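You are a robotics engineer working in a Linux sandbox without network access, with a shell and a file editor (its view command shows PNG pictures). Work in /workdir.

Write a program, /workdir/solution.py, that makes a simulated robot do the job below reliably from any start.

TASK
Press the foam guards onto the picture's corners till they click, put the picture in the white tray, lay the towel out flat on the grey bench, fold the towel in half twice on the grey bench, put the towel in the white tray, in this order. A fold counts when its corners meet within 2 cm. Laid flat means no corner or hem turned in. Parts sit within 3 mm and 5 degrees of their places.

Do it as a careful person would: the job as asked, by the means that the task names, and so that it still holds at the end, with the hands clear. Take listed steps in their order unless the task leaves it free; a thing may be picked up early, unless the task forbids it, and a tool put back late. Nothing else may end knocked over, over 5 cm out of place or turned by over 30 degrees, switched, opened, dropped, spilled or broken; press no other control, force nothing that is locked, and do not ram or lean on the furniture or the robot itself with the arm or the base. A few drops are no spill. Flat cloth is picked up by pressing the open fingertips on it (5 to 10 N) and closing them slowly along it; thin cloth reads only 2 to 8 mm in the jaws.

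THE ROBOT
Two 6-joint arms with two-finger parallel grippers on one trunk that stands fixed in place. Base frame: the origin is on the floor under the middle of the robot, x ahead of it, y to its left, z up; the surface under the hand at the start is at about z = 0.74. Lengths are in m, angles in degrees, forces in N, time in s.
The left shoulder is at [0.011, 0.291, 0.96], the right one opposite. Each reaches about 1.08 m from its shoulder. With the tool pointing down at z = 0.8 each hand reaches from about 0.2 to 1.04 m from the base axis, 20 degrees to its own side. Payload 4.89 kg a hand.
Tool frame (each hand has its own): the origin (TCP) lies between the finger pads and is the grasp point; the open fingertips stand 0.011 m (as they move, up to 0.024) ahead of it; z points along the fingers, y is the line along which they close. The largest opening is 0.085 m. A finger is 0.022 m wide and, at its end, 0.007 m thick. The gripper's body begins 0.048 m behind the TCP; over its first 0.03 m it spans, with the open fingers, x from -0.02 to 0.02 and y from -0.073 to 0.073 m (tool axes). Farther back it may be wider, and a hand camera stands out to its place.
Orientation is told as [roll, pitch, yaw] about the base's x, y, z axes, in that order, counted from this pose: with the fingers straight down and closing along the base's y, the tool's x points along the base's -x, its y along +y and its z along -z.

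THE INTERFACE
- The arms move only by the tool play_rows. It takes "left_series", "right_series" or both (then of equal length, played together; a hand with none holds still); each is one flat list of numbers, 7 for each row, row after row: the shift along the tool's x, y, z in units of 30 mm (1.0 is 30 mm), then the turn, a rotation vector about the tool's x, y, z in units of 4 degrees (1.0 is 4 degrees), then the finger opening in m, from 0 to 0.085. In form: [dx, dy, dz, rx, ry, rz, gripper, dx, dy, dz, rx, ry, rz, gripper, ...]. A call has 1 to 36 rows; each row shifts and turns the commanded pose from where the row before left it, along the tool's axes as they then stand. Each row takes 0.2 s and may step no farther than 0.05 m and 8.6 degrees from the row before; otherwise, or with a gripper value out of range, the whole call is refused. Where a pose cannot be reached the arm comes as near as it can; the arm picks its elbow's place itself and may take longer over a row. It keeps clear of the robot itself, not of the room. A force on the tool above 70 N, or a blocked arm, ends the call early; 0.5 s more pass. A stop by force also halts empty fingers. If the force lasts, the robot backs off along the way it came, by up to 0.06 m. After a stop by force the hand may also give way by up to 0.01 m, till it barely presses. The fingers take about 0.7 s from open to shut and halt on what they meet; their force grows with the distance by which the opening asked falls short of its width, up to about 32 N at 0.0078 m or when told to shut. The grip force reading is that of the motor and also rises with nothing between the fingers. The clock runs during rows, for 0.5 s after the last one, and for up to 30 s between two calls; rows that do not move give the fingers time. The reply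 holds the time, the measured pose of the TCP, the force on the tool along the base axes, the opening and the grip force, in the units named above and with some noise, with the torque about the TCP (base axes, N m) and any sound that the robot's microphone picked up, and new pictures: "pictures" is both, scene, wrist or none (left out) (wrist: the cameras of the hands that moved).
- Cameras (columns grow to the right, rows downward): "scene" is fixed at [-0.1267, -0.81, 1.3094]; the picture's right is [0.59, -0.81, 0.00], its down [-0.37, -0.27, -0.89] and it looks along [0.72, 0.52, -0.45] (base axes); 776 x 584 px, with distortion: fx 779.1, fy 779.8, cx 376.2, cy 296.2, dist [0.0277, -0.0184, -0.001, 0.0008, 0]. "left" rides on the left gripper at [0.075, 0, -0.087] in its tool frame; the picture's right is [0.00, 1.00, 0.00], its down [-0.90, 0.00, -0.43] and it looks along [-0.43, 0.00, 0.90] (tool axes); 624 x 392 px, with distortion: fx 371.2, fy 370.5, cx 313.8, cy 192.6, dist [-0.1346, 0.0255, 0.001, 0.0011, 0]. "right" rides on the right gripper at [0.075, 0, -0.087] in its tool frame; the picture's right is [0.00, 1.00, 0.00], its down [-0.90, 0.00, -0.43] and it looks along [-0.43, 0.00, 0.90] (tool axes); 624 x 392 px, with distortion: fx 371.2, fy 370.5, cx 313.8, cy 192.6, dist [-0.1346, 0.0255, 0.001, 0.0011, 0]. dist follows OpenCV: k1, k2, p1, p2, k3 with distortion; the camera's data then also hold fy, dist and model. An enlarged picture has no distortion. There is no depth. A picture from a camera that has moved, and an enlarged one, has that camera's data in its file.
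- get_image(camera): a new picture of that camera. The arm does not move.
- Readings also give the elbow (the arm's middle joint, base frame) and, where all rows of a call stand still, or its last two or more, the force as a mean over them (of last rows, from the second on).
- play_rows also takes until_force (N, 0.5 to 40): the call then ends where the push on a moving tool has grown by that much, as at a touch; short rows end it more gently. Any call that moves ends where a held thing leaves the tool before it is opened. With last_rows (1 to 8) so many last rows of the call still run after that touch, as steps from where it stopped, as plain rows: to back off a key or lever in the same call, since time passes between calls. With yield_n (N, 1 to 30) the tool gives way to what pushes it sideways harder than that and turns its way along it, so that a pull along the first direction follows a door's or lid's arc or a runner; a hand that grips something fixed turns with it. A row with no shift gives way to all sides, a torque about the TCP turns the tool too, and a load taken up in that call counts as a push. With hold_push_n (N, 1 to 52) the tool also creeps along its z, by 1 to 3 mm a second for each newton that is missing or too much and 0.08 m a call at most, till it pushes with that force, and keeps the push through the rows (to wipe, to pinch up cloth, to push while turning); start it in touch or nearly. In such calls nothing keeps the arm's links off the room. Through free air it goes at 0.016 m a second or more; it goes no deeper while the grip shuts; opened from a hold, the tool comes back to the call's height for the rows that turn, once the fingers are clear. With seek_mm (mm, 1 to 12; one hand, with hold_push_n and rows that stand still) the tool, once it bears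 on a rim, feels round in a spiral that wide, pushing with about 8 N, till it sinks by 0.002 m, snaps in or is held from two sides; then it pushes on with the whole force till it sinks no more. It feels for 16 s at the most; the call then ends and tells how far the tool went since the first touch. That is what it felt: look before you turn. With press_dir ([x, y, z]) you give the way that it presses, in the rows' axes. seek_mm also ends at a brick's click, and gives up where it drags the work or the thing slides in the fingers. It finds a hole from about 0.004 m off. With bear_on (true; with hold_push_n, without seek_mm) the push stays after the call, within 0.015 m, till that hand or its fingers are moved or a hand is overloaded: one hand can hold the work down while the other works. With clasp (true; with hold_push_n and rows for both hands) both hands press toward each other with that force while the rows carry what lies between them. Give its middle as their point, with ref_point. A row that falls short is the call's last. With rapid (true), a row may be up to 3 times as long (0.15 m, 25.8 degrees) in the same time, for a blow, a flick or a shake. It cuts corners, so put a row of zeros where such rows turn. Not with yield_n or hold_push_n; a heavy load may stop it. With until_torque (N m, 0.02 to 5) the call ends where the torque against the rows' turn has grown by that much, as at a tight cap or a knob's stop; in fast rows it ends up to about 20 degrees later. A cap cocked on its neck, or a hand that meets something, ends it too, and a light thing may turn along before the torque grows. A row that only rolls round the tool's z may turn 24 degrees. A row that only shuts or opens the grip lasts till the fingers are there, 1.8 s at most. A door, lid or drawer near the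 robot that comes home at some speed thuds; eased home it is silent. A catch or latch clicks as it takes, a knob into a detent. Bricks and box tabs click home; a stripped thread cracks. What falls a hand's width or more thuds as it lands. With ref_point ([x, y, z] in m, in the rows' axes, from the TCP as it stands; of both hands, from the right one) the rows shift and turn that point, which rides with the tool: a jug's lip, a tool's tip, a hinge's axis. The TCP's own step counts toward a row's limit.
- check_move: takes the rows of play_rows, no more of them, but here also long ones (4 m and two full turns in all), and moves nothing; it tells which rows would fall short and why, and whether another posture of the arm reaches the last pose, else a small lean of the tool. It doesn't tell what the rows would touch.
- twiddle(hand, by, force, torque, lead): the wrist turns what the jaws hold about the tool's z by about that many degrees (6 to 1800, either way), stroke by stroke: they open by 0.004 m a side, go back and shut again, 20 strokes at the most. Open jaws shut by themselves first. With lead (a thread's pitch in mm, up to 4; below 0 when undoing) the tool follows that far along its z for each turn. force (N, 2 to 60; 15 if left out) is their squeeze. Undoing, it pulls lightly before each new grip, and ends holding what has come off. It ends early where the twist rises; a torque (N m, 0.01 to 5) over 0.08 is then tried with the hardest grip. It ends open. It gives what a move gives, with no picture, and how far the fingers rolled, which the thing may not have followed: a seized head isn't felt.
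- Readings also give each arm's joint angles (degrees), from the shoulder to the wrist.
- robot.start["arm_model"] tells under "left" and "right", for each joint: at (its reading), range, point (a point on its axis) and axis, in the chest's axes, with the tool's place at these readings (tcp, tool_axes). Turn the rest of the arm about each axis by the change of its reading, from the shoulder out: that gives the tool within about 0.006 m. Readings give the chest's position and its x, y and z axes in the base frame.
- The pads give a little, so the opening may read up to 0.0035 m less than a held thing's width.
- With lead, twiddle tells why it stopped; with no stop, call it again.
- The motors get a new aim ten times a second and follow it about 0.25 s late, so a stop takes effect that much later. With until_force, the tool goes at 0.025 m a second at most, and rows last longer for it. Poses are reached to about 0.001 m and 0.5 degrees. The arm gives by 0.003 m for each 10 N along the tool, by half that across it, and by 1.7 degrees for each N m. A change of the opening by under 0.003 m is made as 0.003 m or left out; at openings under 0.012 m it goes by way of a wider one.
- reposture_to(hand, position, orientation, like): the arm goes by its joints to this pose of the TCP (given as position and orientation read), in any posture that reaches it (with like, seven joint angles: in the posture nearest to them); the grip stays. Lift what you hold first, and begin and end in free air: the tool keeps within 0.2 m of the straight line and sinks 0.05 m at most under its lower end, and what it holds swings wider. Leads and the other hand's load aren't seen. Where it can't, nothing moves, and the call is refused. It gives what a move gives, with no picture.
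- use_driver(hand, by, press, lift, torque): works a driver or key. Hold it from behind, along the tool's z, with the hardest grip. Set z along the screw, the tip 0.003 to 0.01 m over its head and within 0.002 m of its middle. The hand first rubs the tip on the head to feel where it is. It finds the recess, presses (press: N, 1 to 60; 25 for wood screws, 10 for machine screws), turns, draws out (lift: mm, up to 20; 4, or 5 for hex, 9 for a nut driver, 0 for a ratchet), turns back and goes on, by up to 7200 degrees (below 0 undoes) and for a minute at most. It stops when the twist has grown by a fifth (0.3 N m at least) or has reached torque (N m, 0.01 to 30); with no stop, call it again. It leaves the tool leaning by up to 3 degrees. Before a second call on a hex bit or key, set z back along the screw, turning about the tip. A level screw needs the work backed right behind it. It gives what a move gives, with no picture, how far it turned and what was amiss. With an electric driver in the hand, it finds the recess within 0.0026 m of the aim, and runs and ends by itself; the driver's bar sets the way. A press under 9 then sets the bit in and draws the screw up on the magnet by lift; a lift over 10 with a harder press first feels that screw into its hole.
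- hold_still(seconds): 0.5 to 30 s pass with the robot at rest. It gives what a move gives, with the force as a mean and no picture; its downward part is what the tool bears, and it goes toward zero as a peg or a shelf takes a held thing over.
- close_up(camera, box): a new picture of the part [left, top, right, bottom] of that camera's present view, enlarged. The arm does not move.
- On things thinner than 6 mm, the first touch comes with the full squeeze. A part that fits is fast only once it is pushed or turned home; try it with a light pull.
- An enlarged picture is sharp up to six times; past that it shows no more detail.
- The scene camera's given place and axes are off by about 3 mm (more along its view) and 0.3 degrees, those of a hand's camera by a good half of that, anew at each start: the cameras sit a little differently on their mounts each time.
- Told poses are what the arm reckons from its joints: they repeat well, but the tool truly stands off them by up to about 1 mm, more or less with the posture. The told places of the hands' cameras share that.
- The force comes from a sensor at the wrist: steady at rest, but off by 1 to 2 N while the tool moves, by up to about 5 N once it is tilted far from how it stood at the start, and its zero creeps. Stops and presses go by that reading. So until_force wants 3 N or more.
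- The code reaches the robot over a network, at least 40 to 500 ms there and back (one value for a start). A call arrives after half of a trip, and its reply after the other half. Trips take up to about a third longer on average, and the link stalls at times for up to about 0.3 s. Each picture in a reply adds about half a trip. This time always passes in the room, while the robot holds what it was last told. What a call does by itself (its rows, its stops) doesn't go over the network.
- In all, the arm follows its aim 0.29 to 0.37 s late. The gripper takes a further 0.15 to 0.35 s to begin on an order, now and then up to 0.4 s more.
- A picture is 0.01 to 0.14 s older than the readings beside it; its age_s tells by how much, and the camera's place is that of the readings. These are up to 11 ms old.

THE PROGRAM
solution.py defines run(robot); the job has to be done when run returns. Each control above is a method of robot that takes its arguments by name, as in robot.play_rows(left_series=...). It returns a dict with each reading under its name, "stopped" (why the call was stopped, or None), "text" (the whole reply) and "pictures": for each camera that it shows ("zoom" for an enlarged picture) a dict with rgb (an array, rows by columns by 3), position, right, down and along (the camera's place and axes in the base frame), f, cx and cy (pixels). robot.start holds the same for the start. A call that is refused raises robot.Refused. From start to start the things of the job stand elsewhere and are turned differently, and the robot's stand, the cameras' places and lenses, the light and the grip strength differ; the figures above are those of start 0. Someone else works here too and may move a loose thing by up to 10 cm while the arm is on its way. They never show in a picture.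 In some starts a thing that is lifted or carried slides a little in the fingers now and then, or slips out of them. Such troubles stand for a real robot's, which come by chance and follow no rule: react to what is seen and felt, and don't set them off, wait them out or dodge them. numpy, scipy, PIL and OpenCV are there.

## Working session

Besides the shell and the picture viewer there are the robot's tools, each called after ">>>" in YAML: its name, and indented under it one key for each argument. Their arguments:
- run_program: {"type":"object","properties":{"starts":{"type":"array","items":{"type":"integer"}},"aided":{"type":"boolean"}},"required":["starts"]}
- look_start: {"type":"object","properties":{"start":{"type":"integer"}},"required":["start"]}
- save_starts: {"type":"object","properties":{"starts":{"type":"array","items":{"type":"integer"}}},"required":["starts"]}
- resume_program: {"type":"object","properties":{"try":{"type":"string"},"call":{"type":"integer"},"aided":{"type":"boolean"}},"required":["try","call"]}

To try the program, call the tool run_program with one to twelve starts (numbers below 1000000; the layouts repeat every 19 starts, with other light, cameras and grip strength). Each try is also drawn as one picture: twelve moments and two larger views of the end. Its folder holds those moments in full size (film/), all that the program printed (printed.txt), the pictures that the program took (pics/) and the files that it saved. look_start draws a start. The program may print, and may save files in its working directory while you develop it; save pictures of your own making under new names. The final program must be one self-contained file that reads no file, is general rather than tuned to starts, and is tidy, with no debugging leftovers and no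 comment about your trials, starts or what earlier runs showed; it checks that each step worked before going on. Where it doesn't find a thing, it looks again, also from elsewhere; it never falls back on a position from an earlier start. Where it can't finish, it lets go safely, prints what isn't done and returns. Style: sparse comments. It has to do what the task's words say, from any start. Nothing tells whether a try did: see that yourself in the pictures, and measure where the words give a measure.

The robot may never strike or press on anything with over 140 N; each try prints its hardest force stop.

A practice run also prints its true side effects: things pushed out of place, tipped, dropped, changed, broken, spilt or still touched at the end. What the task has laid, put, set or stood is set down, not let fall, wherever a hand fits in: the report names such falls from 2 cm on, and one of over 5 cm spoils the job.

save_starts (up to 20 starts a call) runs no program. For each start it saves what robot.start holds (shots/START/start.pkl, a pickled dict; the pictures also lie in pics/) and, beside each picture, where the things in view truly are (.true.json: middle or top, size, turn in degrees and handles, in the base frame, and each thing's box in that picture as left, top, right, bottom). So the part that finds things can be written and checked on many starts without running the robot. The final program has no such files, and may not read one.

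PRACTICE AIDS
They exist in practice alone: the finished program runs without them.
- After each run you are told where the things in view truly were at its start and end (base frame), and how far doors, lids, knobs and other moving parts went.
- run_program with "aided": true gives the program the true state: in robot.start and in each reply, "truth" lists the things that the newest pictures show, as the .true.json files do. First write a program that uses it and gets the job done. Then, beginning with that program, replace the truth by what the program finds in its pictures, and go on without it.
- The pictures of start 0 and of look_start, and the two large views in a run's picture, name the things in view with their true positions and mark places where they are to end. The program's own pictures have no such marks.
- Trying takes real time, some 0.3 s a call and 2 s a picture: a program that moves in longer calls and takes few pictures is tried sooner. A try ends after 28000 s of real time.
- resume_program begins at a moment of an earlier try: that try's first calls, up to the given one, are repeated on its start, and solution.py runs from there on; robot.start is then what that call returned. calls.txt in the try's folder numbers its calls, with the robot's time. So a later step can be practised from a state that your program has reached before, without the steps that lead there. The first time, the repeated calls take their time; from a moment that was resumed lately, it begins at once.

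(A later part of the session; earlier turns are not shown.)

```bash
cd /workdir/dev; cat see.py things.py cloth.py scout.py
```

```text
EITHER, AROUND, BODY = range(3)


def ramp(x, low, high):
    return np.clip((x - low) / (high - low), 0, 1).astype(np.float32)


def oblong(a, b):
    return np.array([[a, b], [-a, b], [-a, -b], [a, -b]]) / 2


def place(pose, points, z=0.0):
    """Points of a thing at pose (x, y, yaw) in the base frame."""
    points = np.asarray(points, float)
    return at(pose, 0) + points[..., :1] * heading(pose[2]) + points[..., 1:2] * heading(pose[2] + 90) + np.multiply.outer(z, UP)


def local(pose, P):
    return (np.asarray(P, float)[..., :2] - pose[:2]) @ np.array([heading(pose[2])[:2], heading(pose[2] + 90)[:2]]).T


def tip_lead(gap):
    """How far the fingertips stand ahead of the TCP."""
    return 0.011 + 0.05715 * (math.sqrt(1 - ((gap / 2 - 0.0049) / 0.05715) ** 2) - 0.753)


class View:
    """A hand camera's picture with its colours sorted out."""

    def __init__(self, pic, tool, gap, white=None, mount=np.zeros(6)):
        self.rgb = np.ascontiguousarray(pic['rgb'][..., :3]).astype(np.uint8)
        self.c = np.array(pic['position'], float)
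        u, _, vt = np.linalg.svd(np.array([pic['right'], pic['down'], pic['along']], float))
        self.c += mount[:3] @ u @ vt
        self.A = Rot.from_rotvec(-mount[3:]).as_matrix() @ u @ vt
        self.K = np.array([[pic['f'], 0, pic['cx']], [0, pic.get('fy', pic['f']), pic['cy']], [0, 0, 1.0]])
        self.dist = np.array(pic['dist'] if pic.get('dist') is not None else [0.0] * 5, float)
        self.free = self.beside_fingers(tool, gap)
        soft = cv2.GaussianBlur(self.rgb.astype(np.float32), (0, 0), 0.8) + 4
        self.white = self.bench_colour(soft) if white is None else white
        r, g, b = cv2.split(soft / self.white.astype(np.float32))
        rg, gb = np.log(r / g), np.log(g / b)
        self.light = (r + g + b) / 3
        self.warm = rg + gb
        self.cool = b - r
        self.rusty = ramp(rg, -0.08, 0.3)
        self.red = ramp(rg - gb, 0.2, 0.4)
        self.blue = ramp(self.cool, 0.4, 0.6) * ramp(self.warm, -0.4, -0.6)
        self.brown = ramp(rg, 0.05, 0.2) * (1 - self.red) * ramp(gb, 0.5, 0.4)
        self.grey = ramp(np.hypot(rg, gb), 0.2, 0.12) * ramp(self.light, 0.5, 0.72)
        near = cv2.GaussianBlur(self.red, (0, 0), 10) + 1e-4
        self.cream = ramp(self.light * near / (cv2.GaussianBlur(r * self.red, (0, 0), 10) + 2e-4), 0.88, 1.06) * (1 - self.red)
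        self.dark = -self.light
        self.slate = np.maximum(ramp(self.light, 0.75, 0.6) * ramp(rg, 0.06, 0.0), self.blue)
        self.line = ramp(cv2.morphologyEx(np.log(self.light), cv2.MORPH_TOPHAT, np.ones((7, 7))), 0.02, 0.14)
        self.bare = self.free * (cv2.morphologyEx(self.red, cv2.MORPH_CLOSE, np.ones((15, 15))) < 0.5)
        self.plain = self.bare * (cv2.dilate(self.blue, np.ones((5, 5))) < 0.5)

    def beside_fingers(self, tool, gap):
        p, R = tool
        free = np.ones(self.rgb.shape[:2], np.float32)
        tip, y = tip_lead(gap), gap / 2
        pad = [(0.013, y - 0.001, tip + 0.002), (0.013, y + 0.010, tip + 0.002), (0.013, y - 0.001, tip - 0.04), (0.013, y + 0.017, tip - 0.04)]
        link = [(0.016, y - 0.001, tip - 0.036), (0.016, y + 0.027, tip - 0.03), (0.02, 0.012 + y / 3, -0.035), (0.02, 0.045 + y * 0.7, -0.035)]
        for side in (1, -1):
            for part in (pad, link):
                uv = self.project(p + np.array([(s * a, side * b, c) for a, b, c in part for s in (1, -1)]) @ R.T, clip=False)
                cv2.fillConvexPoly(free, cv2.convexHull(np.int32(uv.round())), 0)
        return free

    def bench_colour(self, soft):
        px = soft[self.free > 0][::7]
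        px = px[px.mean(1) > np.percentile(px.mean(1), 35)]
        tint = np.log(px[:, :2] / px[:, 1:])
        count, xs, ys = np.histogram2d(*tint.T, bins=50, range=[[-0.2, 0.3]] * 2)
        i, j = np.unravel_index(np.argmax(cv2.GaussianBlur(count, (0, 0), 2)), count.shape)
        return np.median(px[np.hypot(tint[:, 0] - xs[i], tint[:, 1] - ys[j]) < 0.05], 0)

    def project(self, P, clip=True):
        q = (np.asarray(P, float) - self.c) @ self.A.T
        z = np.maximum(q[..., 2], 1e-6)
        x, y = q[..., 0] / z, q[..., 1] / z
        r2 = x * x + y * y
        k1, k2, p1, p2, k3 = self.dist
        off = ((q[..., 2] < 0.01) | (r2 > 1.6)) & clip
        r2 = np.minimum(r2, 1.6)
        k = 1 + r2 * (k1 + r2 * (k2 + r2 * k3))
        u = (x * k + 2 * p1 * x * y + p2 * (r2 + 2 * x * x)) * self.K[0, 0] + self.K[0, 2]
        v = (y * k + p1 * (r2 + 2 * y * y) + 2 * p2 * x * y) * self.K[1, 1] + self.K[1, 2]
        return np.stack([np.where(off, -1e4, u), np.where(off, -1e4, v)], -1)

    def sample(self, P, layer):
        uv = self.project(P).astype(np.float32)
        return cv2.remap(getattr(self, layer), uv[..., 0], uv[..., 1], cv2.INTER_LINEAR)


class Chart:
    """A level sheet at height z on which views are drawn; rows run along x, columns along y."""

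    def __init__(self, views, centre, half, res, z):
        self.views, self.res, self.z = views, res, z
        half = np.broadcast_to(half, 2)
        self.origin = np.asarray(centre, float)[:2] - half
        self.P = self.point(np.moveaxis(np.indices(np.int32(2 * half / res) + 1), 0, -1))

    def point(self, ij):
        xy = self.origin + np.asarray(ij, float) * self.res
        return np.concatenate([xy, np.full(xy.shape[:-1] + (1,), self.z)], -1)

    def pixels(self, P):
        return np.int32(np.round((np.asarray(P, float)[..., :2] - self.origin) / self.res))[..., ::-1].copy()

    def draw(self, layer, where='free'):
        total, seen = 0, 0
        for view in self.views:
            w = (view.sample(self.P, where) > 0.99) * ((view.c[2] - self.z) / np.linalg.norm(self.P - view.c, axis=-1)) ** 8
            total, seen = total + w * view.sample(self.P, layer), seen + w
        return (total / np.maximum(seen, 1e-9)).astype(np.float32), (seen > 0).astype(np.float32)


def search(chart, image, seen, shape, yaws, count=1):
    """The poses at which the shape's body stands out most from its surround, each with its contrast.
    A shape is a list of outlines, the outermost first, each labelled BODY, AROUND or EITHER."""
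    n = int(np.linalg.norm(shape[0][0], axis=1).max() / chart.res) + 1
    best, best_yaw = np.full(image.shape, -9.0, np.float32), np.zeros(image.shape)
    for yaw in yaws:
        stencil = np.zeros((2 * n + 1, 2 * n + 1), np.uint8)
        for outline, label in shape:
            ij = place((0, 0, yaw), outline)[:, 1::-1] / chart.res + n
            cv2.fillPoly(stencil, [np.int32(ij * 16)], label, shift=4)
        means, share = [], 1.0
        for label in (BODY, AROUND):
            k = np.float32(stencil == label)
            k /= k.sum()
            part = np.maximum(cv2.filter2D(seen, -1, k, borderType=cv2.BORDER_CONSTANT), 1e-3)
            means.append(cv2.filter2D(image * seen, -1, k, borderType=cv2.BORDER_CONSTANT) / part)
            share = share * np.minimum(part / 0.75, 1)
        score = (means[0] - means[1]) * share
        best_yaw[score > best] = yaw
        best = np.maximum(best, score)
    found = []
    for _ in range(count):
        ij = np.unravel_index(np.argmax(best), best.shape)
        found.append((np.array([*chart.point(ij)[:2], best_yaw[ij]]), float(best[ij])))
        best[np.linalg.norm(chart.P - chart.P[ij], axis=-1) < 0.6 * np.ptp(shape[1][0], axis=0).min()] = -9
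    return found


def refine(views, layer, pose, edges, reaches, least, where='free'):
    """Fits the pose to the steps down in a layer across edges (from, to, top z, foot z; the thing on their left).
    Gives the pose and the share of the edges in sight that agree."""
    points, normals, heights = [], [], []
    for a, b, top, foot in edges:
        a, b = np.array(a, float), np.array(b, float)
        for t in np.linspace(0, 1, int(np.linalg.norm(b - a) / 0.002) + 2):
            points.append(a + t * (b - a))
            normals.append(unit([b[1] - a[1], a[0] - b[0]]))
            heights.append((top, foot))
    points, normals, heights = np.array(points), np.array(normals), np.array(heights)
    pose, agree = np.array(pose, float), 0.0
    for reach in reaches:
        n = place((0, 0, pose[2]), normals)
        offsets = np.linspace(-1, 1, 41) * (reach + 0.002)
        k = max(1, round(0.0012 / (offsets[1] - offsets[0])))
        rows, misses, weights, shown = [], [], [], 0
        for view in views:
            facing = np.sum((view.c - place(pose, points)) * n, 1) > 0
            P = place(pose, points, np.where(facing, heights[:, 1], heights[:, 0]))
            lines = P[:, None] + offsets[:, None] * n[:, None]
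            profile = cv2.GaussianBlur(view.sample(lines, layer), (2 * k + 1, 1), 0)
            step = profile[:, :-2 * k] - profile[:, 2 * k:]
            peak = np.maximum(step - 0.7 * step.max(1, keepdims=True), 0) + 1e-9
            peak *= np.abs(np.arange(step.shape[1]) - step.argmax(1)[:, None]) <= 2 * k
            clear = view.sample(lines, where).min(1) > 0.99
            shown += clear.sum()
            arm = P - at(pose, 0)
            rows.append(np.c_[n[:, :2], arm[:, 0] * n[:, 1] - arm[:, 1] * n[:, 0]])
            misses.append(peak @ offsets[k:-k] / (peak.sum(1) + 1e-12))
            weights.append(clear * ramp(step.max(1), least / 2, least * 1.5))
        J, miss, weight = np.vstack(rows), np.concatenate(misses), np.concatenate(weights)
        change = np.zeros(3)
        for scale in (reach, reach / 2, reach / 4, reach / 4):
            w = weight / (1 + ((miss - J @ change) / scale) ** 2) ** 2
            change = np.linalg.solve(J.T @ (J * w[:, None]) + np.diag([0.3, 0.3, 0.0003]), J.T @ (w * miss))
        pose += [change[0], change[1], math.degrees(change[2])]
        agree = np.sum((weight > 0.5) & (np.abs(miss - J @ change) < 0.6 * reach)) / max(shown, 0.3 * len(points))
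    return pose, agree
BENCH = 0.74
BOARD_TOP, BOARD_SIZE = BENCH + 0.014, (0.22, 0.34)
TRAY_FLOOR, TRAY_RIM, TRAY_SIZE = BENCH + 0.004, BENCH + 0.055, (0.23, 0.29)
FRAME_SIZE, FRAME_HEIGHT, BAR, GLASS = (0.17, 0.13), 0.02, 0.018, 0.006
GUARD_HEIGHT, GUARD_CAP, GUARD_GRIP = 0.019, 0.008, 0.0105
GUARD_TOPS = np.array([BOARD_TOP, BENCH, BOARD_TOP + FRAME_HEIGHT]) + GUARD_HEIGHT
GUARD = np.array([[-24, -24], [24, -24], [24, 5], [5, 5], [5, 24], [-24, 24]]) / 1000


def sides(outline, top, foot, trim):
    edges = []
    for a, b in zip(outline, np.roll(outline, -1, 0)):
        edges.append((a + unit(b - a) * trim, b - unit(b - a) * trim, top, foot))
    return edges


def rings(size, *bands):
    return [(oblong(size[0] + 2 * out, size[1] + 2 * out), label) for out, label in bands]


def fit_frame(views, pose, foot=BOARD_TOP):
    top = foot + FRAME_HEIGHT
    outer = sides(oblong(*FRAME_SIZE), top, foot, 0.036)
    inner = sides(oblong(FRAME_SIZE[0] - 2 * BAR, FRAME_SIZE[1] - 2 * BAR)[::-1], top, top - 0.005, 0.003)
    pose, agree = refine(views, 'rusty', pose, outer + inner, (0.006, 0.004), 0.15, 'plain')
    return refine(views, 'rusty', pose, outer, (0.002, 0.002), 0.15, 'plain')[0], agree


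def find_frame(views, centre, half, foot=BOARD_TOP):
    chart = Chart(views, centre, half, 0.003, foot + 0.016)
    shape = rings(FRAME_SIZE, (0.012, AROUND), (0, BODY), (-BAR, AROUND))
    (pose, score), = search(chart, *chart.draw('brown', 'plain'), shape, np.arange(0, 180, 3.0))
    pose, agree = fit_frame(views, pose, foot)
    return pose if score > 0.3 and agree > 0.45 else None


def fit_guard(views, pose, top, reaches=(0.005, 0.003, 0.0015), squash=(1, 1)):
    edges = sides(GUARD * squash, top, top - GUARD_HEIGHT, 0.002)
    for k in (1, 4):
        a, b = edges[k][:2]
        edges[k] = (a + unit(b - a) * 0.006, b - unit(b - a) * 0.006, top, top - GUARD_CAP)
    return refine(views, 'cool', pose, edges, reaches, 0.1)


def find_guards(views, centre, half, top):
    chart = Chart(views, centre, half, 0.002, top - 0.004)
    found = search(chart, *chart.draw('blue'), [(oblong(0.06, 0.06), AROUND), (GUARD, BODY)], np.arange(0, 360, 9.0), 6)
    fits = [fit_guard(views, pose, top) for pose, score in found if score > 0.45]
    return [pose for pose, agree in fits if agree > 0.55]


def find_board(views, centre, half, front=0):
    chart = Chart(views, centre, half, 0.004, BOARD_TOP)
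    slate, seen = chart.draw('slate', 'bare')
    a, b = BOARD_SIZE
    shape = rings(BOARD_SIZE, (0.016, AROUND), (-0.004, BODY), (-0.02, EITHER))
    (pose, score), = search(chart, slate, seen * (chart.P[..., 0] > front), shape, np.arange(0, 180, 3.0))
    pose, _ = refine(views, 'dark', pose, sides(oblong(a - 0.007, b - 0.007), BOARD_TOP, BOARD_TOP, 0.01), (0.012, 0.006, 0.004), 0.08, 'bare')
    return pose if score > 0.25 else None


def find_tray(views, centre, half):
    """The tray is known by the thin bright line of its rim."""
    shape = rings(TRAY_SIZE, (0.024, AROUND), (0.008, EITHER), (0.001, BODY), (-0.005, EITHER), (-0.012, AROUND), (-0.03, EITHER))
    chart = Chart(views, centre, half, 0.004, TRAY_RIM)
    line, seen = chart.draw('line', 'bare')
    (pose, score), = search(chart, cv2.dilate(line, np.ones((3, 3))), seen, shape, np.arange(0, 180, 3.0))
    pose, agree = refine(views, 'line', pose, sides(oblong(*TRAY_SIZE), TRAY_RIM, TRAY_RIM, 0.01), (0.008, 0.005), 0.1, 'bare')
    return pose if score > 0.35 and agree > 0.6 else None


def find_front(views):
    """The x of the bench's front edge."""
    chart = Chart(views, (0.45, -0.1), (0.4, 0.5), 0.004, BENCH)
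    grey, seen = chart.draw('grey')
    solid = cv2.erode(np.uint8((grey > 0.5) | (seen == 0)), np.ones((12, 5), np.uint8), anchor=(2, 0)) * seen
    first = solid.argmax(0)[solid.any(0)]
    return chart.point((np.percentile(first, 35), 0))[0] + 0.009 if len(first) > 50 else None
TOWEL_SIZE, LAYER = (0.295, 0.414), 0.0055
STRIPE, SELVAGE = 0.0162, 0.0008
HEM_BANDS = {'cream': ((0.003, 0.012, 1), (0.022, 0.062, 0), (0.074, 0.082, 1)),
             'red': ((0.004, 0.045, 0), (0.057, 0.066, 1), (0.078, 0.09, 0))}
Tip = namedtuple('Tip', 'point run ahead behind doubt hem')


def disc(radius, res):
    return cv2.getStructuringElement(cv2.MORPH_ELLIPSE, (2 * round(radius / res) + 1,) * 2)


class Cloth:
    """The towel as seen from above: its mask, its cream stripes and its outline, which runs anticlockwise."""

    STEP = 0.002

    def __init__(self, views, centre, half, z):
        self.chart = chart = Chart(views, centre, half, 0.0015, z)
        red, self.seen = chart.draw('red')
        red = cv2.morphologyEx(np.uint8(red > 0.5), cv2.MORPH_OPEN, disc(0.003, chart.res))
        banded = cv2.morphologyEx(red, cv2.MORPH_CLOSE, disc(0.012, chart.res))
        count, labels, stats, _ = cv2.connectedComponentsWithStats(banded)
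        self.found = count > 1 and stats[1:, 4].max() * chart.res ** 2 > 0.008
        if not self.found:
            return
        self.red = red * (labels == 1 + np.argmax(stats[1:, 4]))
        self.cream = self.adjoining(chart.draw('cream')[0] > 0.5, chart.draw('light')[0], banded)
        whole = cv2.morphologyEx(self.red | self.cream, cv2.MORPH_CLOSE, disc(0.0045, chart.res))
        whole = cv2.morphologyEx(whole, cv2.MORPH_OPEN, disc(0.003, chart.res))
        contour = max(cv2.findContours(whole, cv2.RETR_EXTERNAL, cv2.CHAIN_APPROX_NONE)[0], key=cv2.contourArea)
        self.mask = cv2.drawContours(np.zeros_like(whole), [contour], -1, 1, -1)
        self.cream *= self.mask
        self.area = self.mask.sum() * chart.res ** 2
        self.centre = chart.P[self.mask > 0].mean(0)
        hidden = chart.point(contour[cv2.erode(self.seen, np.ones((7, 7)), borderValue=0)[contour[:, 0, 1], contour[:, 0, 0]] == 0, 0, ::-1])
        self.hidden = hidden[len(hidden) // 2] if len(hidden) > 3 else None
        ring = gaussian_filter1d(chart.point(contour[:, 0, ::-1]), 1.2, axis=0, mode='wrap')
        if np.cross(ring, np.roll(ring, -1, 0))[:, 2].sum() < 0:
            ring = ring[::-1]
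        run = np.r_[0, np.cumsum(np.linalg.norm(np.diff(ring, axis=0), axis=1))]
        self.outline = np.stack([np.interp(np.arange(0, run[-1], self.STEP), run, c) for c in ring.T], 1)

    def adjoining(self, pale, light, banded):
        """The pale cells between red bands, or next to one and lighter than the bench beyond."""
        cells, nearest = distance_transform_edt(self.red == 0, return_indices=True)
        way = (np.indices(pale.shape) - nearest) / np.maximum(cells, 1)
        beyond = map_coordinates(light, nearest + way * 0.026 / self.chart.res, order=0, mode='nearest')
        pale = pale & ((banded > 0) | (light > 1.07 * beyond)) & (cells * self.chart.res < STRIPE + 0.005)
        return np.uint8(pale & pale[tuple(np.int32(np.round(nearest + way * np.minimum(cells, 4))))] & (self.red == 0))

    def along(self, i, start, end):
        steps = np.arange(round(abs(start) / self.STEP), round(abs(end) / self.STEP) + 1) * int(np.sign(end))
        return self.outline[(i + steps) % len(self.outline)]

    def likeness(self, point, hem, side, bands):
        """How well the stripes by a point match those by a corner with its hem that way."""
        shares = []
        for start, end, pale in bands:
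            P = point + np.linspace(0.006, 0.055, 10)[:, None, None] * hem + np.linspace(start, end, 6)[:, None] * side
            shares.append(map_coordinates(self.cream if pale else self.red, self.chart.pixels(P).T[::-1], order=0).mean())
        return np.mean(shares) / 2 + min(shares) / 2

    def tips(self):
        """Where the outline is pointed, each place with the doubt that it is a corner of the towel and not of a fold."""
        k, found = round(0.03 / self.STEP), []
        ahead, behind = np.roll(self.outline, -k, 0) - self.outline, np.roll(self.outline, k, 0) - self.outline
        angles = np.degrees(np.arctan2(np.cross(ahead, behind)[:, 2], np.sum(ahead * behind, 1))) % 360
        for i in np.flatnonzero((angles == minimum_filter1d(angles, 2 * k + 1, mode='wrap')) & (angles < 150)):
            point, ways = self.outline[i], [unit(np.diff(self.along(i, s * 0.008, s * 0.045), axis=0).sum(0)) for s in (1, -1)]
            angle = (bearing(ways[1]) - bearing(ways[0])) % 360
            like, hem = max((self.likeness(point, *ways[::way], bands), hem) for hem, bands in HEM_BANDS.items() for way in (1, -1))
            pale = self.cream[(np.linalg.norm(self.chart.P - point, axis=-1) < 0.034) & (self.mask > 0)].mean()
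            by_stripes, by_shape = 1.5 * (1 - like) + abs(angle - 88) / 70, 0.45 + 3 * pale + max(angle - 95, 0) / 100
            found.append(Tip(point, i * self.STEP, *ways, *min((by_stripes, hem), (by_shape, 'red'))))
        return found

    def edges(self):
        """Pairs of tips that may be the ends of an edge, in the outline's order, each with a cost; short hems cost least."""
        pairs, girth = [], len(self.outline) * self.STEP
        for first, second in itertools.permutations(self.tips(), 2):
            span, run = apart(first.point, second.point), (second.run - first.run) % girth
            long = first.hem != second.hem
            if span > 0.12 and run < girth / 2:
                misfit = 20 * max(span - TOWEL_SIZE[long] - 0.015, 0) + 3 * abs(run - TOWEL_SIZE[long]) + 5 * max(0.2 - span, 0)
                pairs.append((first.doubt + second.doubt + misfit + 0.25 * long, first, second))
        return pairs

    def corners(self):
        """The outline's four corners (near right, far right, far left, near left), and how much of each is missing."""
        found, missing = [], []
        yaw = wrap(cv2.minAreaRect(np.float32(self.outline[:, :2]))[2], 90)
        for slant in (-135, -45, 45, 135):
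            i = np.argmax(self.outline @ heading(yaw + slant))
            lines = []
            for sign in (1, -1):
                dx, dy, x, y = cv2.fitLine(np.float32(self.along(i, sign * 0.008, sign * 0.05)[:, :2]), cv2.DIST_HUBER, 0.001, 1e-4, 1e-4)[:, 0]
                inward = np.array([-dy, dx]) * np.sign(np.array([-dy, dx]) @ (self.centre[:2] - (x, y)))
                lines.append((inward, inward @ (x, y) + SELVAGE))
            (n, c), (m, d) = lines
            square = abs(n @ m) < 0.45
            corner = at(np.linalg.solve([n, m], [c, d]), self.chart.z) if square else self.outline[i]
            found.append(corner)
            missing.append(apart(corner, self.outline[i]) if square else 0.03)
        return np.array(found), np.array(missing)

    def flat(self):
        """The corners if the towel lies square and open, with no corner or hem turned in."""
        corners, missing = self.corners()
        lengths = np.array([apart(corners[k], corners[k - 1]) for k in range(4)])
        error = lengths - np.tile(TOWEL_SIZE, 2)
        log('flat?', 'area %.4f' % self.area, (error * 1000).round(), (missing * 1000).round(), mm(corners[:, None] - own()[np.linalg.norm(corners[:, None] - own(), axis=-1).argmin(1)][:, None]), towel_fact())  #D
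        return corners if self.area > 0.117 and missing.max() < 0.0065 and -0.016 < error.min() and error.max() < 0.012 else None
def eye(P, rise, yaw, slant=0.0):
    """The tool pose from which the hand's camera sees P clear of the fingers, from that much higher."""
    R = down(yaw, 17.5 - slant)
    return P + rise * (UP - math.tan(math.radians(slant)) * heading(yaw)) - R @ LENS, R, OPEN


class Scout(Rig):
    """Adds looking with the hands' cameras."""

    def __init__(self, robot):
        super().__init__(robot)
        self.white = dict.fromkeys(HANDS)
        self.mount = {h: np.zeros(6) for h in HANDS}

    def view(self, h):
        if h not in (self.last.get('pictures') or {}):
            self.move(h, (), pictures='wrist')
        view = View(self.last['pictures'][h], self.measured(h), self.gap(h), self.white[h], self.mount[h])
        self.white[h] = view.white
        return view

    def look(self, h, P, rise, yaw=None, slant=0):
        if yaw is None:
            yaw = lean_and_yaw(self.rot[h])[1]
            yaw = yaw if self.ease(h, eye(P, rise, yaw, slant)) >= 0 else bearing(P - BASE[h])
        ways = sorted(itertools.product((0, 12, 24, 36), range(-150, 181, 30)), key=lambda w: w[0] + abs(w[1]) / 4)
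        poses = [eye(P, rise, yaw + swing, slant + lean) for lean, swing in ways]
        pose = next((p for p in poses if p[0][0] < 0.92 and self.ease(h, p) >= 0), None)
        goals = {h: pose or max(poses, key=lambda p: self.ease(h, p))}
        if apart(self.pos[OTHER[h]], P) < min(0.4, apart(PARK[OTHER[h]][0], P) - 0.02):
            goals[OTHER[h]] = PARK[OTHER[h]]
        self.travel(goals, height=0.86, pictures='wrist')
        return self.view(h)

    def calibrate(self, h, guards, top):
        """Finds how the camera sits on its mount from the guards' apparent shifts between views."""
        middle, yaw = at(np.mean(guards, 0), top), wrap(lean_and_yaw(self.rot[h])[1], 90)
        rows, spots = [], []
        for swing, rise in ((0, 0.2), (90, 0.28), (170, 0.2), (-90, 0.2)):
            view = self.look(h, middle, rise, yaw + swing * SIDE[h])
            for k, guard in enumerate(guards):
                pose, agree = fit_guard([view], guard, top, (0.008, 0.005, 0.003, 0.0015))
                if agree > 0.7:
                    ray = at(pose, top) - view.c
                    flat = (np.eye(3) - np.outer(ray, UP) / ray[2])[:2]
                    rows.append(np.c_[-flat @ view.A.T, -flat @ np.cross(view.A, ray).T, np.kron(np.eye(len(guards))[k], np.eye(2))])
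                    spots.append(pose[:2] - guard[:2])
        if len(rows) >= 6:
            J, shift = np.vstack(rows), np.concatenate(spots)
            doubt = np.r_[0.002, 0.002, 0.003, [0.003] * 3, [0.1] * 2 * len(guards)]
            weight = np.ones(len(shift))
            for _ in range(4):
                fit = np.linalg.solve(J.T @ (J * weight[:, None]) + np.diag((0.0004 / doubt) ** 2), J.T @ (weight * shift))
                weight = 1 / (1 + ((shift - J @ fit) / 0.001) ** 2)
            self.mount[h] += fit[:6]
            log('mount', h, len(rows), (fit[:6] * 1000).round(1), 'rms %.2f' % (1000 * np.std(shift - J @ fit)), [miss(self, 'corner guard', g + [*fit[6 + 2 * k:8 + 2 * k], 0], 360) for k, g in enumerate(guards)])  #D
```

```bash
cd /workdir/dev; cat rigid.py
```

```text
class Unfinished(Exception):
    pass


def seat(frame, k):
    """The pose of a guard on the frame's corner k."""
    corner = -(oblong(*FRAME_SIZE) - oblong(0.037, 0.037))[k]
    return np.array([*place(frame, corner)[:2], frame[2] + 90 * k])


def beyond(pose, size, P):
    """How far points lie outside an oblong thing."""
    return (np.abs(local(pose, P)) - np.array(size) / 2).max(-1)


def bar_grips(frame):
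    """Tool poses over the middles of the frame's long bars."""
    return [(place(frame, (0, side * (FRAME_SIZE[1] - BAR) / 2), 0.8), down(frame[2] + flip)) for side in (1, -1) for flip in (0, 180)]


class Packer(Scout):
    """The steps with the board, the guards and the picture."""

    def overlook(self, x, slant, spread=0.0):
        self.travel({h: eye(np.array([x, (0.285 + spread) * SIDE[h] - 0.135, BENCH]), 0.54, 0, slant) for h in HANDS}, pictures='wrist')
        return [self.view(h) for h in HANDS]

    def survey(self):
        """Finds the bench's front edge first, since the shelf over the bench limits the later views."""
        views = []
        for x, spread in ((0.36, 0), (0.4, 0.12)):
            views += self.overlook(x, -2, spread)
            front = find_front(views)
            if front is not None:
                break
        else:
            raise Unfinished('the bench was not found')
        self.front = front
        for depth, slant, spread in ((0.42, 18, 0), (0.25, 8, 0.12), (0.5, 26, 0.2)):
            views += self.overlook(front + depth, slant, spread)
            self.tray = find_tray(views, (0.6, -0.45), (0.4, 0.45))
            self.frame = find_frame(views, (0.6, 0.05), (0.4, 0.5))
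            self.board = None if self.frame is None else find_board(views, self.frame, 0.3, front)
            self.towel = Cloth(views, (0.6, -0.1), (0.45, 0.45), BENCH + 0.01)
            if self.tray is not None and self.board is not None and self.towel.found:
                self.plan_lane()
                log('survey', len(views), 'front %.3f' % front, fact(self, 'grey bench'), miss(self, 'white tray', self.tray), miss(self, 'picture', self.frame), miss(self, 'picture board', self.board))  #D
                return
        raise Unfinished('the board, the picture, the towel and the tray were not all found')

    def ground(self, p):
        """The height of what lies under p."""
        if beyond(self.tray, TRAY_SIZE, p) < 0:
            return TRAY_FLOOR
        return BOARD_TOP if beyond(self.board, BOARD_SIZE, p) < 0 else BENCH

    def locate_frame(self, h, aside=0.0):
        """Looks at the picture from above, or from that far toward the board's middle."""
        foot, yaw = self.ground(self.frame), lean_and_yaw(self.rot[h])[1]
        spot = at(self.frame, foot) + aside * unit(at(self.board - self.frame, 0))
        for rise, half, yaw in ((0.3, 0.14, yaw + wrap(self.frame[2] - yaw, 180)), (0.45, 0.3, 0), (0.5, 0.45, 90 * SIDE[h])):
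            view = self.look(h, spot, rise, yaw)
            frame = find_frame([view], self.frame, half, foot)
            if frame is not None:
                frame[2] = self.frame[2] + wrap(frame[2] - self.frame[2], 180)
                shifted, self.frame = apart(frame, self.frame) > 0.025, frame
                if shifted and foot == TRAY_FLOOR:
                    self.locate_tray()
                elif shifted:
                    self.locate_board(self.board)
                return self.locate_frame(h, aside) if shifted or self.ground(frame) != foot else view
        raise Unfinished('the picture was not found')

    def grip_frame(self, h, grip):
        """Takes the frame by a long bar; grip is an index into bar_grips."""
        (p, R), foot = bar_grips(self.frame)[grip], self.ground(self.frame)
        self.travel({h: (at(p, foot + 0.1), R, 0.034)}, pictures='wrist')
        frame, agree = fit_frame([self.view(h)], self.frame, foot)
        log('bar agree %.2f' % agree, miss(self, 'picture', frame))  #D
        if agree < 0.4:
            return False
        self.frame = frame
        p, R = bar_grips(frame)[grip]
        self.move(h, (at(p, foot + 0.052), R))
        self.move(h, (at(p, foot + 0.021),), until_force=4)
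        if self.pos[h][2] < foot + 0.037:
            self.move(h, (self.pos[h] + 0.002 * UP,), (None, None, 0.0))
            if abs(self.gap(h) - BAR) < 0.004:
                return True
        self.move(h, (None, None, 0.034), (at(p, foot + 0.1),))
        return False

    def plan_lane(self):
        """Chooses the strip of bench for the towel: beside the tray and in reach of both hands."""
        self.near = max(0.40, self.front + 0.035)
        tray_side = place(self.tray, oblong(*TRAY_SIZE))[:, 1].max()
        self.lane = max(tray_side + 0.228, 0.595 - math.sqrt(max(0.885 ** 2 - (self.near + 0.155) ** 2, 0)))

    def board_shift(self, clearing):
        """The slide of the board that brings the guards' work, or else the picture, in easy reach, and may free the lane."""
        def cost(shift):
            work = [apart(p + shift, BASE['left']) for p in place(self.board, oblong(0.133, 0.25))]
            far = min(apart(p + shift, BASE['right']) for p, _ in bar_grips(self.frame)) if clearing else max(work)
            overhang = self.front + 0.09 - self.board[0] - shift[0]
            return abs(shift[0]) + np.maximum((far - 0.87, (0.325 - min(work)) * (not clearing), overhang), 0) @ (10, 5, 20)

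        self.plan_lane()
        aside = max(0, self.lane + 0.20 - place(self.board, oblong(*BOARD_SIZE))[:, 1].min()) * clearing
        return min((aside * Y + dx * X for dx in np.arange(-20, 21) / 100), key=cost)

    def slide_board(self, clearing):
        """Slides the board by the picture, which sits between its stops."""
        h = 'left'
        for _ in range(5):
            shift = self.board_shift(clearing)
            if np.linalg.norm(shift) < 0.015 or self.ground(self.frame) != BOARD_TOP:
                return
            grips = bar_grips(self.frame)
            grip = min(range(4), key=lambda k: apart(grips[k][0], self.board) + 1e-4 * abs(wrap(lean_and_yaw(grips[k][1])[1]))
                       - 20 * min(self.ease(h, grips[k], (grips[k][0] + shift, grips[k][1])), 0))
            if self.grip_frame(h, grip):
                self.home = self.board if self.home is None else self.home
                start = self.pos[h].copy()
                self.move(h, (start + shift[1] * Y - 0.001 * UP,), (start + shift - 0.001 * UP,), step=0.013)
                moved = at(self.pos[h] - start, 0)
                self.frame, self.board = self.frame + moved, self.board + moved
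                self.move(h, (None, None, 0.034), (at(self.pos[h], 0.86),))
            self.locate_board(self.board)
            self.locate_frame(h)
            log('pulled', shift.round(3), 'lane %.3f %.3f' % (self.near, self.lane), miss(self, 'picture board', self.board), miss(self, 'picture', self.frame))  #D
        raise Unfinished('the board could not be slid out of the way')

    def locate_board(self, near):
        views = []
        for rise, yaw, half in ((0.42, 0, 0.3), (0.45, 60, 0.3), (0.5, -50, 0.45)):
            views.append(self.look('left', at(near, BOARD_TOP), rise, yaw))
            board = find_board(views, near, half, self.front)
            if board is not None and apart(board, near) > 0.05 and len(views) == 1:
                near = board
            elif board is not None:
                board[2] = self.board[2] + wrap(board[2] - self.board[2], 180)
                self.board = board
                return views
        raise Unfinished('the board was not found')

    def loose_guards(self, view):
        """Looks for guards that are on no corner yet; gives each with the height of its top and the view that shows it."""
        spot = at(2 * self.board - self.frame, BOARD_TOP)
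        for rise, yaw in ((0, 0), (0.3, None), (0.4, 0), (0.4, 90), (0.5, -60)):
            if rise:
                view = self.look('left', spot if yaw is None else at(self.board, BOARD_TOP), rise, yaw)
            for top in GUARD_TOPS[:3 if rise else 1]:
                guards = [(guard, top, view) for guard in find_guards([view], spot, 0.14 + rise / 2, top)
                          if all(apart(guard, seat(self.frame, k)) > 0.025 for k in self.clicked)]
                if guards:
                    return guards
        raise Unfinished('no loose guard was found')

    def fit_guards(self):
        """Each guard goes on the corner that matches its place among the four."""
        h = 'left'
        self.uncover()
        self.slide_board(clearing=False)
        guards = self.loose_guards(self.locate_frame(h, 0.04))
        self.calibrate(h, [guard for guard, _, _ in guards], guards[0][1])
        for _ in range(10):
            guards, plans = self.loose_guards(self.locate_frame(h, 0.04)), []
            log('frame', miss(self, 'picture', self.frame), 'loose', len(guards))  #D
            for n, side in itertools.product(range(len(guards)), (0, 1)):
                strays = {k: apart(guards[n][0], self.stock(k)) for k in {0, 1, 2, 3} - self.clicked}
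                corners = sorted(strays, key=strays.get)
                way = self.path([{h: self.guard_grip(pose, side)} for pose in (guards[n][0], seat(self.frame, corners[0]))], 0.03)[h]
                plans.append((len(way) - 20000 * min(self.ease(h, *way[1:]) - 0.008, 0) + 100 * (strays[corners[0]] > 0.025), n, side, corners))
            _, n, side, corners = min(plans)
            over = self.take_guard(*guards[n], side)
            k = None if over is None else self.set_guard(corners, side, over)
            if k is not None and self.press_guard(k):
                self.clicked.add(k)
            if len(self.clicked) == 4:
                return
        raise Unfinished('not all guards clicked on')

    def stock(self, k):
        """The place on the board's free half that matches corner k."""
        return 2 * self.board - self.frame + 0.8 * (seat(self.frame, k) - self.frame)

    @staticmethod
    def guard_grip(pose, side, z=0.8):
        """The tool pose across a guard's full width, with the camera on its inner side."""
        return place(pose, np.roll((-0.007, 0), side), z), down(pose[2] + 180 + 90 * side)

    def take_guard(self, guard, top, overview, side):
        """Grips a loose guard; gives how far the TCP then stands over its top."""
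        h, sight = 'left', at(guard, top) - overview.c
        self.travel({h: (*self.guard_grip(guard, side, max(top, GUARD_TOPS[0]) + 0.065), 0.062)}, height=0.84, pictures='wrist')
        view, fits = self.view(h), []
        for z in GUARD_TOPS:
            guess = at(overview.c + sight * (z - overview.c[2]) / sight[2], guard[2])
            pose, agree = fit_guard([view], guess, z, (0.007, 0.005, 0.003, 0.0015))
            fits.append((agree - 40 * apart(pose, guess), z, pose))
        agree, top, guard = max(fits, key=lambda fit: fit[0])
        log('guard', [round(f[0], 2) for f in fits], miss(self, 'corner guard', guard, 360))  #D
        if agree < 0.4:
            return None
        p, R = self.guard_grip(guard, side, top + GUARD_GRIP)
        self.move(h, (p + 0.017 * UP, R))
        self.move(h, (p,), until_force=5)
        if not self.cut:
            self.move(h, *[(None, None, opening) for opening in (0.05, 0.045, 0.04, 0.035, 0.031, 0.027)])
            log(' grip', self.gap(h), self.last[h + '_finger_force'], self.force(h), inhand(self, side), 'over %.1f' % (1000 * (self.measured(h)[0][2] - top - GUARD_GRIP)))  #D
            if not self.cut and self.holds_guard():
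                return self.measured(h)[0][2] - top
        self.move(h, (None, None, 0.07), (p + 0.06 * UP,))
        return None

    def holds_guard(self):
        return 0.0283 < self.gap('left') < 0.051 and self.squeeze('left') > 6

    def see_held(self, side, over):
        """The pose of the held guard, which the grip may squash, and how well the picture agrees."""
        view, (p, R) = self.view('left'), self.measured('left')
        held = at(p + 0.007 * R[:, 0], lean_and_yaw(R)[1] - 180 - 90 * side)
        return fit_guard([view], held, p[2] - over, (0.007, 0.005, 0.003, 0.0015), np.roll((1, min(self.gap('left') / 0.048, 1)), side))

    def set_guard(self, corners, side, over):
        """Carries the held guard low to the first of the corners that takes it and starts it on; gives that corner."""
        h, foot = 'left', self.ground(self.frame)
        level = foot + FRAME_HEIGHT + GUARD_HEIGHT
        for k in corners:
            p, R = self.guard_grip(seat(self.frame, k), side, level + over + 0.004)
            self.move(h, (at(self.pos[h], 0.819),), (at(p, 0.819), R), (p,), (), (), (), step=0.03, pictures='wrist')
            for attempt in range(5):
                if self.squeeze(h) < 6:
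                    self.move(h, (None, None, OPEN), (at(self.pos[h], 0.86),))
                    return None
                squashed = self.gap(h) < 0.045
                held, agree = self.see_held(side, over)
                frame, fits = fit_frame([self.view(h)], self.frame, foot)
                log(' over', k, self.gap(h), 'agree %.2f %.2f' % (agree, fits), 'over %.1f' % (1000 * (over - GUARD_GRIP)), inhand(self, side), miss(self, 'corner guard', held, 360), 'seat', seatmiss(self.frame, k), seatmiss(frame, k))  #D
                if agree < 0.4 or fits < 0.3 or apart(frame, self.frame) > 0.008 or squashed and attempt:
                    break
                goal, rest = seat(frame if attempt % 2 else self.frame, k), level + over
                spin = turn(UP, wrap(goal[2] - held[2]))
                p, R = at(goal, rest + 0.003) + spin @ at(self.pos[h] - held, 0), spin @ self.rot[h]
                self.move(h, (p, R), (), pictures='wrist' if squashed else 'none')
                if squashed:
                    continue
                self.heard = ''
                self.move(h, (at(p, rest - 0.0085),), step=0.003, until_force=6)
                sunk = rest - self.pos[h][2]
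                log(' in %.1f' % (1000 * sunk), self.force(h), truemiss(k, self.frame))  #D
                if sunk < -0.003:
                    over -= sunk
                elif sunk < 0.007:
                    self.move(h, (), (), (), hold_push_n=15, seek_mm=4)
                    log(' seek %.1f' % (1000 * (rest - self.measured(h)[0][2])), self.force(h), truemiss(k, self.frame))  #D
                if self.measured(h)[0][2] < rest - 0.005:
                    self.move(h, (None, None, 0.06), (at(self.pos[h], rest + 0.03),))
                    return k
                self.move(h, (at(p, level + over + 0.004),), (), pictures='wrist')
            if not squashed:
                break
        p, R = self.guard_grip(at(self.stock(k), seat(self.frame, k)[2]), side, 0.819)
        self.move(h, (at(self.pos[h], 0.819),), (p, R), step=0.03)
        self.move(h, (at(p, self.ground(p) + GUARD_HEIGHT + over - 0.004),), until_force=4)
        self.move(h, (None, None, 0.07), (at(p, 0.86),))
        return None

    def press_guard(self, k):
        """Presses a started guard home with shut fingers."""
        h, home = 'left', self.ground(self.frame) + FRAME_HEIGHT + GUARD_CAP + tip_lead(0)
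        for spot in ((-0.005, -0.005), (0.006, -0.009), (-0.009, 0.006)):
            p = place(seat(self.frame, k), spot, home)
            self.move(h, (None, None, 0.0), (p + 0.03 * UP,), (p + 0.013 * UP,))
            self.move(h, (p - 0.004 * UP,), step=0.004, until_force=5)
            if self.pos[h][2] > home - 0.003:
                self.go({h: (), 'rows': 6}, hold_push_n=35)
            level = self.measured(h)[0][2] - home
            log(' press %.1f' % (1000 * level), 'snap' in self.heard, self.force(h))  #D
            self.move(h, (p + 0.03 * UP,))
            if 'snap' in self.heard and abs(level) < 0.003:
                return True
            if level > 0.0075:
                break
        return False

    def watch_tray(self):
        """Checks with the left camera that the tray is still where it was; tells if it has moved."""
        self.travel({'left': eye(at(self.tray, TRAY_RIM), 0.4, -90, 45)}, pictures='wrist')
        tray = find_tray([self.view('left')], self.tray, 0.3)
        log('watch', None if tray is None else miss(self, 'white tray', tray))  #D
        if tray is None or apart(tray, self.tray) < 0.015:
            return False
        tray[2] = self.tray[2] + wrap(tray[2] - self.tray[2], 180)
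        if self.ground(self.frame) == TRAY_FLOOR:
            self.frame = at(place(tray, local(self.tray, self.frame)), self.frame[2] + tray[2] - self.tray[2])
        self.tray = tray
        return True

    def locate_tray(self):
        views = []
        for rise, yaw in ((0.42, 0), (0.45, 70), (0.5, -50)):
            views.append(self.look('right', at(self.tray, TRAY_RIM), rise, yaw))
            tray = find_tray(views, self.tray, 0.33)
            if tray is not None:
                self.tray = tray
                return views
        raise Unfinished('the tray was not found')

    def box_picture(self):
        h = 'right'
        for _ in range(4):
            self.locate_tray()
            self.locate_frame(h)
            foot = self.ground(self.frame)
            plans = []
            for grip, flip in itertools.product(range(4), (90, 270)):
                start, end = bar_grips(self.frame)[grip], bar_grips(self.tray + (0, 0, flip))[grip]
                rolls = arm_shape(h, *map(np.array, zip(start, end)))[1]
                ease = self.ease(h, start, end, (start[0] + 0.06 * UP, start[1]))
                plans.append((abs(rolls[1] - rolls[0]) + abs(rolls[0]) / 4 - 20000 * min(ease - 0.01, 0), grip, flip))
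            _, grip, flip = min(plans)
            if not self.grip_frame(h, grip):
                continue
            lift = self.pos[h][2] - foot
            high = TRAY_RIM + 0.045 + lift
            p, R = bar_grips(self.tray + (0, 0, flip))[grip]
            self.move(h, (at(self.pos[h], high),), (at(p, high), R), step=0.03)
            log('carried', self.gap(h), self.force(h), fact(self, 'picture'))  #D
            if self.gap(h) > 0.01 and self.watch_tray():
                p, R = bar_grips(self.tray + (0, 0, flip))[grip]
                self.move(h, (at(p, high), R), step=0.03)
            if self.gap(h) > 0.01:
                self.move(h, (at(p, TRAY_FLOOR + lift - 0.004),), until_force=5)
                if 0.003 < self.pos[h][2] - TRAY_FLOOR - lift < 0.04:
                    self.move(h, (at(p, TRAY_FLOOR + lift),), until_force=12)
            log('set down %.1f' % (1000 * (self.pos[h][2] - lift - TRAY_FLOOR)), self.force(h))  #D
            self.frame = self.tray + (*(self.pos[h] - p)[:2], flip)
            self.move(h, (None, None, 0.034), (), (at(self.pos[h], 0.86),))
            view = self.locate_frame(h)
            log('boxed', miss(self, 'picture', self.frame), fact(self, 'picture'))  #D
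            if beyond(self.tray, TRAY_SIZE, place(self.frame, oblong(*FRAME_SIZE))).max() < 0:
                top, seats = TRAY_FLOOR + FRAME_HEIGHT + GUARD_CAP, [seat(self.frame, k) for k in range(4)]
                fits = [fit_guard([view], pose, top) for pose in seats]
                log('seats', [(round(agree, 2), round(1000 * apart(pose, goal), 1)) for (pose, agree), goal in zip(fits, seats)])  #D
                if any(agree < 0.4 or apart(pose, goal) > 0.004 for (pose, agree), goal in zip(fits, seats)):
                    print('A guard does not seem to sit on its corner.')
                self.calibrate(h, seats, top)
                return
        raise Unfinished('the picture is not in the tray')

    def restore_board(self):
        """Pushes the board back to its place, along its own axes, with both fingertips on an edge."""
        h = 'left'
        for _ in range(8):
            if self.home is None:
                return
            self.locate_board(self.board)
            off, twist = local(self.board, self.home), wrap(self.home[2] - self.board[2], 180)
            log('restore', (off * 1000).round(), round(twist, 1), miss(self, 'picture board', self.board))  #D
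            if np.linalg.norm(off) < 0.015 and abs(twist) < 8:
                return
            pushes = []
            for axis, share, flip in itertools.product((0, 1), (1, 0.7, 0.4), (0, 180)):
                yaw = self.board[2] + 90 * axis + 180 * (off[axis] < 0)
                shift, swing = max(abs(off[axis]) * share, 0.004), np.clip(twist, -15, 15)
                end = at(self.board, 0) + shift * heading(yaw)
                back, z = BOARD_SIZE[axis] / 2 + 0.011, BENCH + 0.005 + tip_lead(OPEN)
                first = (at(self.board, z) - (back + 0.018) * heading(yaw), down(yaw + flip))
                last = (at(end, z) - back * heading(yaw + swing), down(yaw + swing + flip))
                rim = place((*end[:2], self.board[2]), oblong(*BOARD_SIZE) * np.array([1, 0.5, 0])[:, None, None])
                safe = (end[0] > min(self.front + 0.07, self.board[0]) and beyond(self.tray, TRAY_SIZE, rim).min() > 0.02
                        and end[0] < self.front + 0.68 and self.ease(h, first, last, (first[0] + 0.1 * UP, first[1])) >= 0)
                if safe:
                    pushes.append((shift - 1e-5 * abs(wrap(yaw + flip)), first, last, end))
            if not pushes:
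                break
            _, first, last, end = max(pushes, key=lambda push: push[0])
            self.travel({h: (first[0] + 0.025 * UP, first[1], OPEN)}, height=0.84)
            self.move(h, (first[0],), until_force=5)
            if not self.cut:
                self.move(h, (first[0] + 0.018 * unit(last[0] - first[0]),), last, step=0.016)
                self.board = np.array([*end[:2], self.board[2]])
            self.move(h, (self.pos[h] - 0.008 * unit(last[0] - first[0]),), (at(self.pos[h], 0.86) - 0.008 * unit(last[0] - first[0]),))
        raise Unfinished('the board is not back in its place')
```

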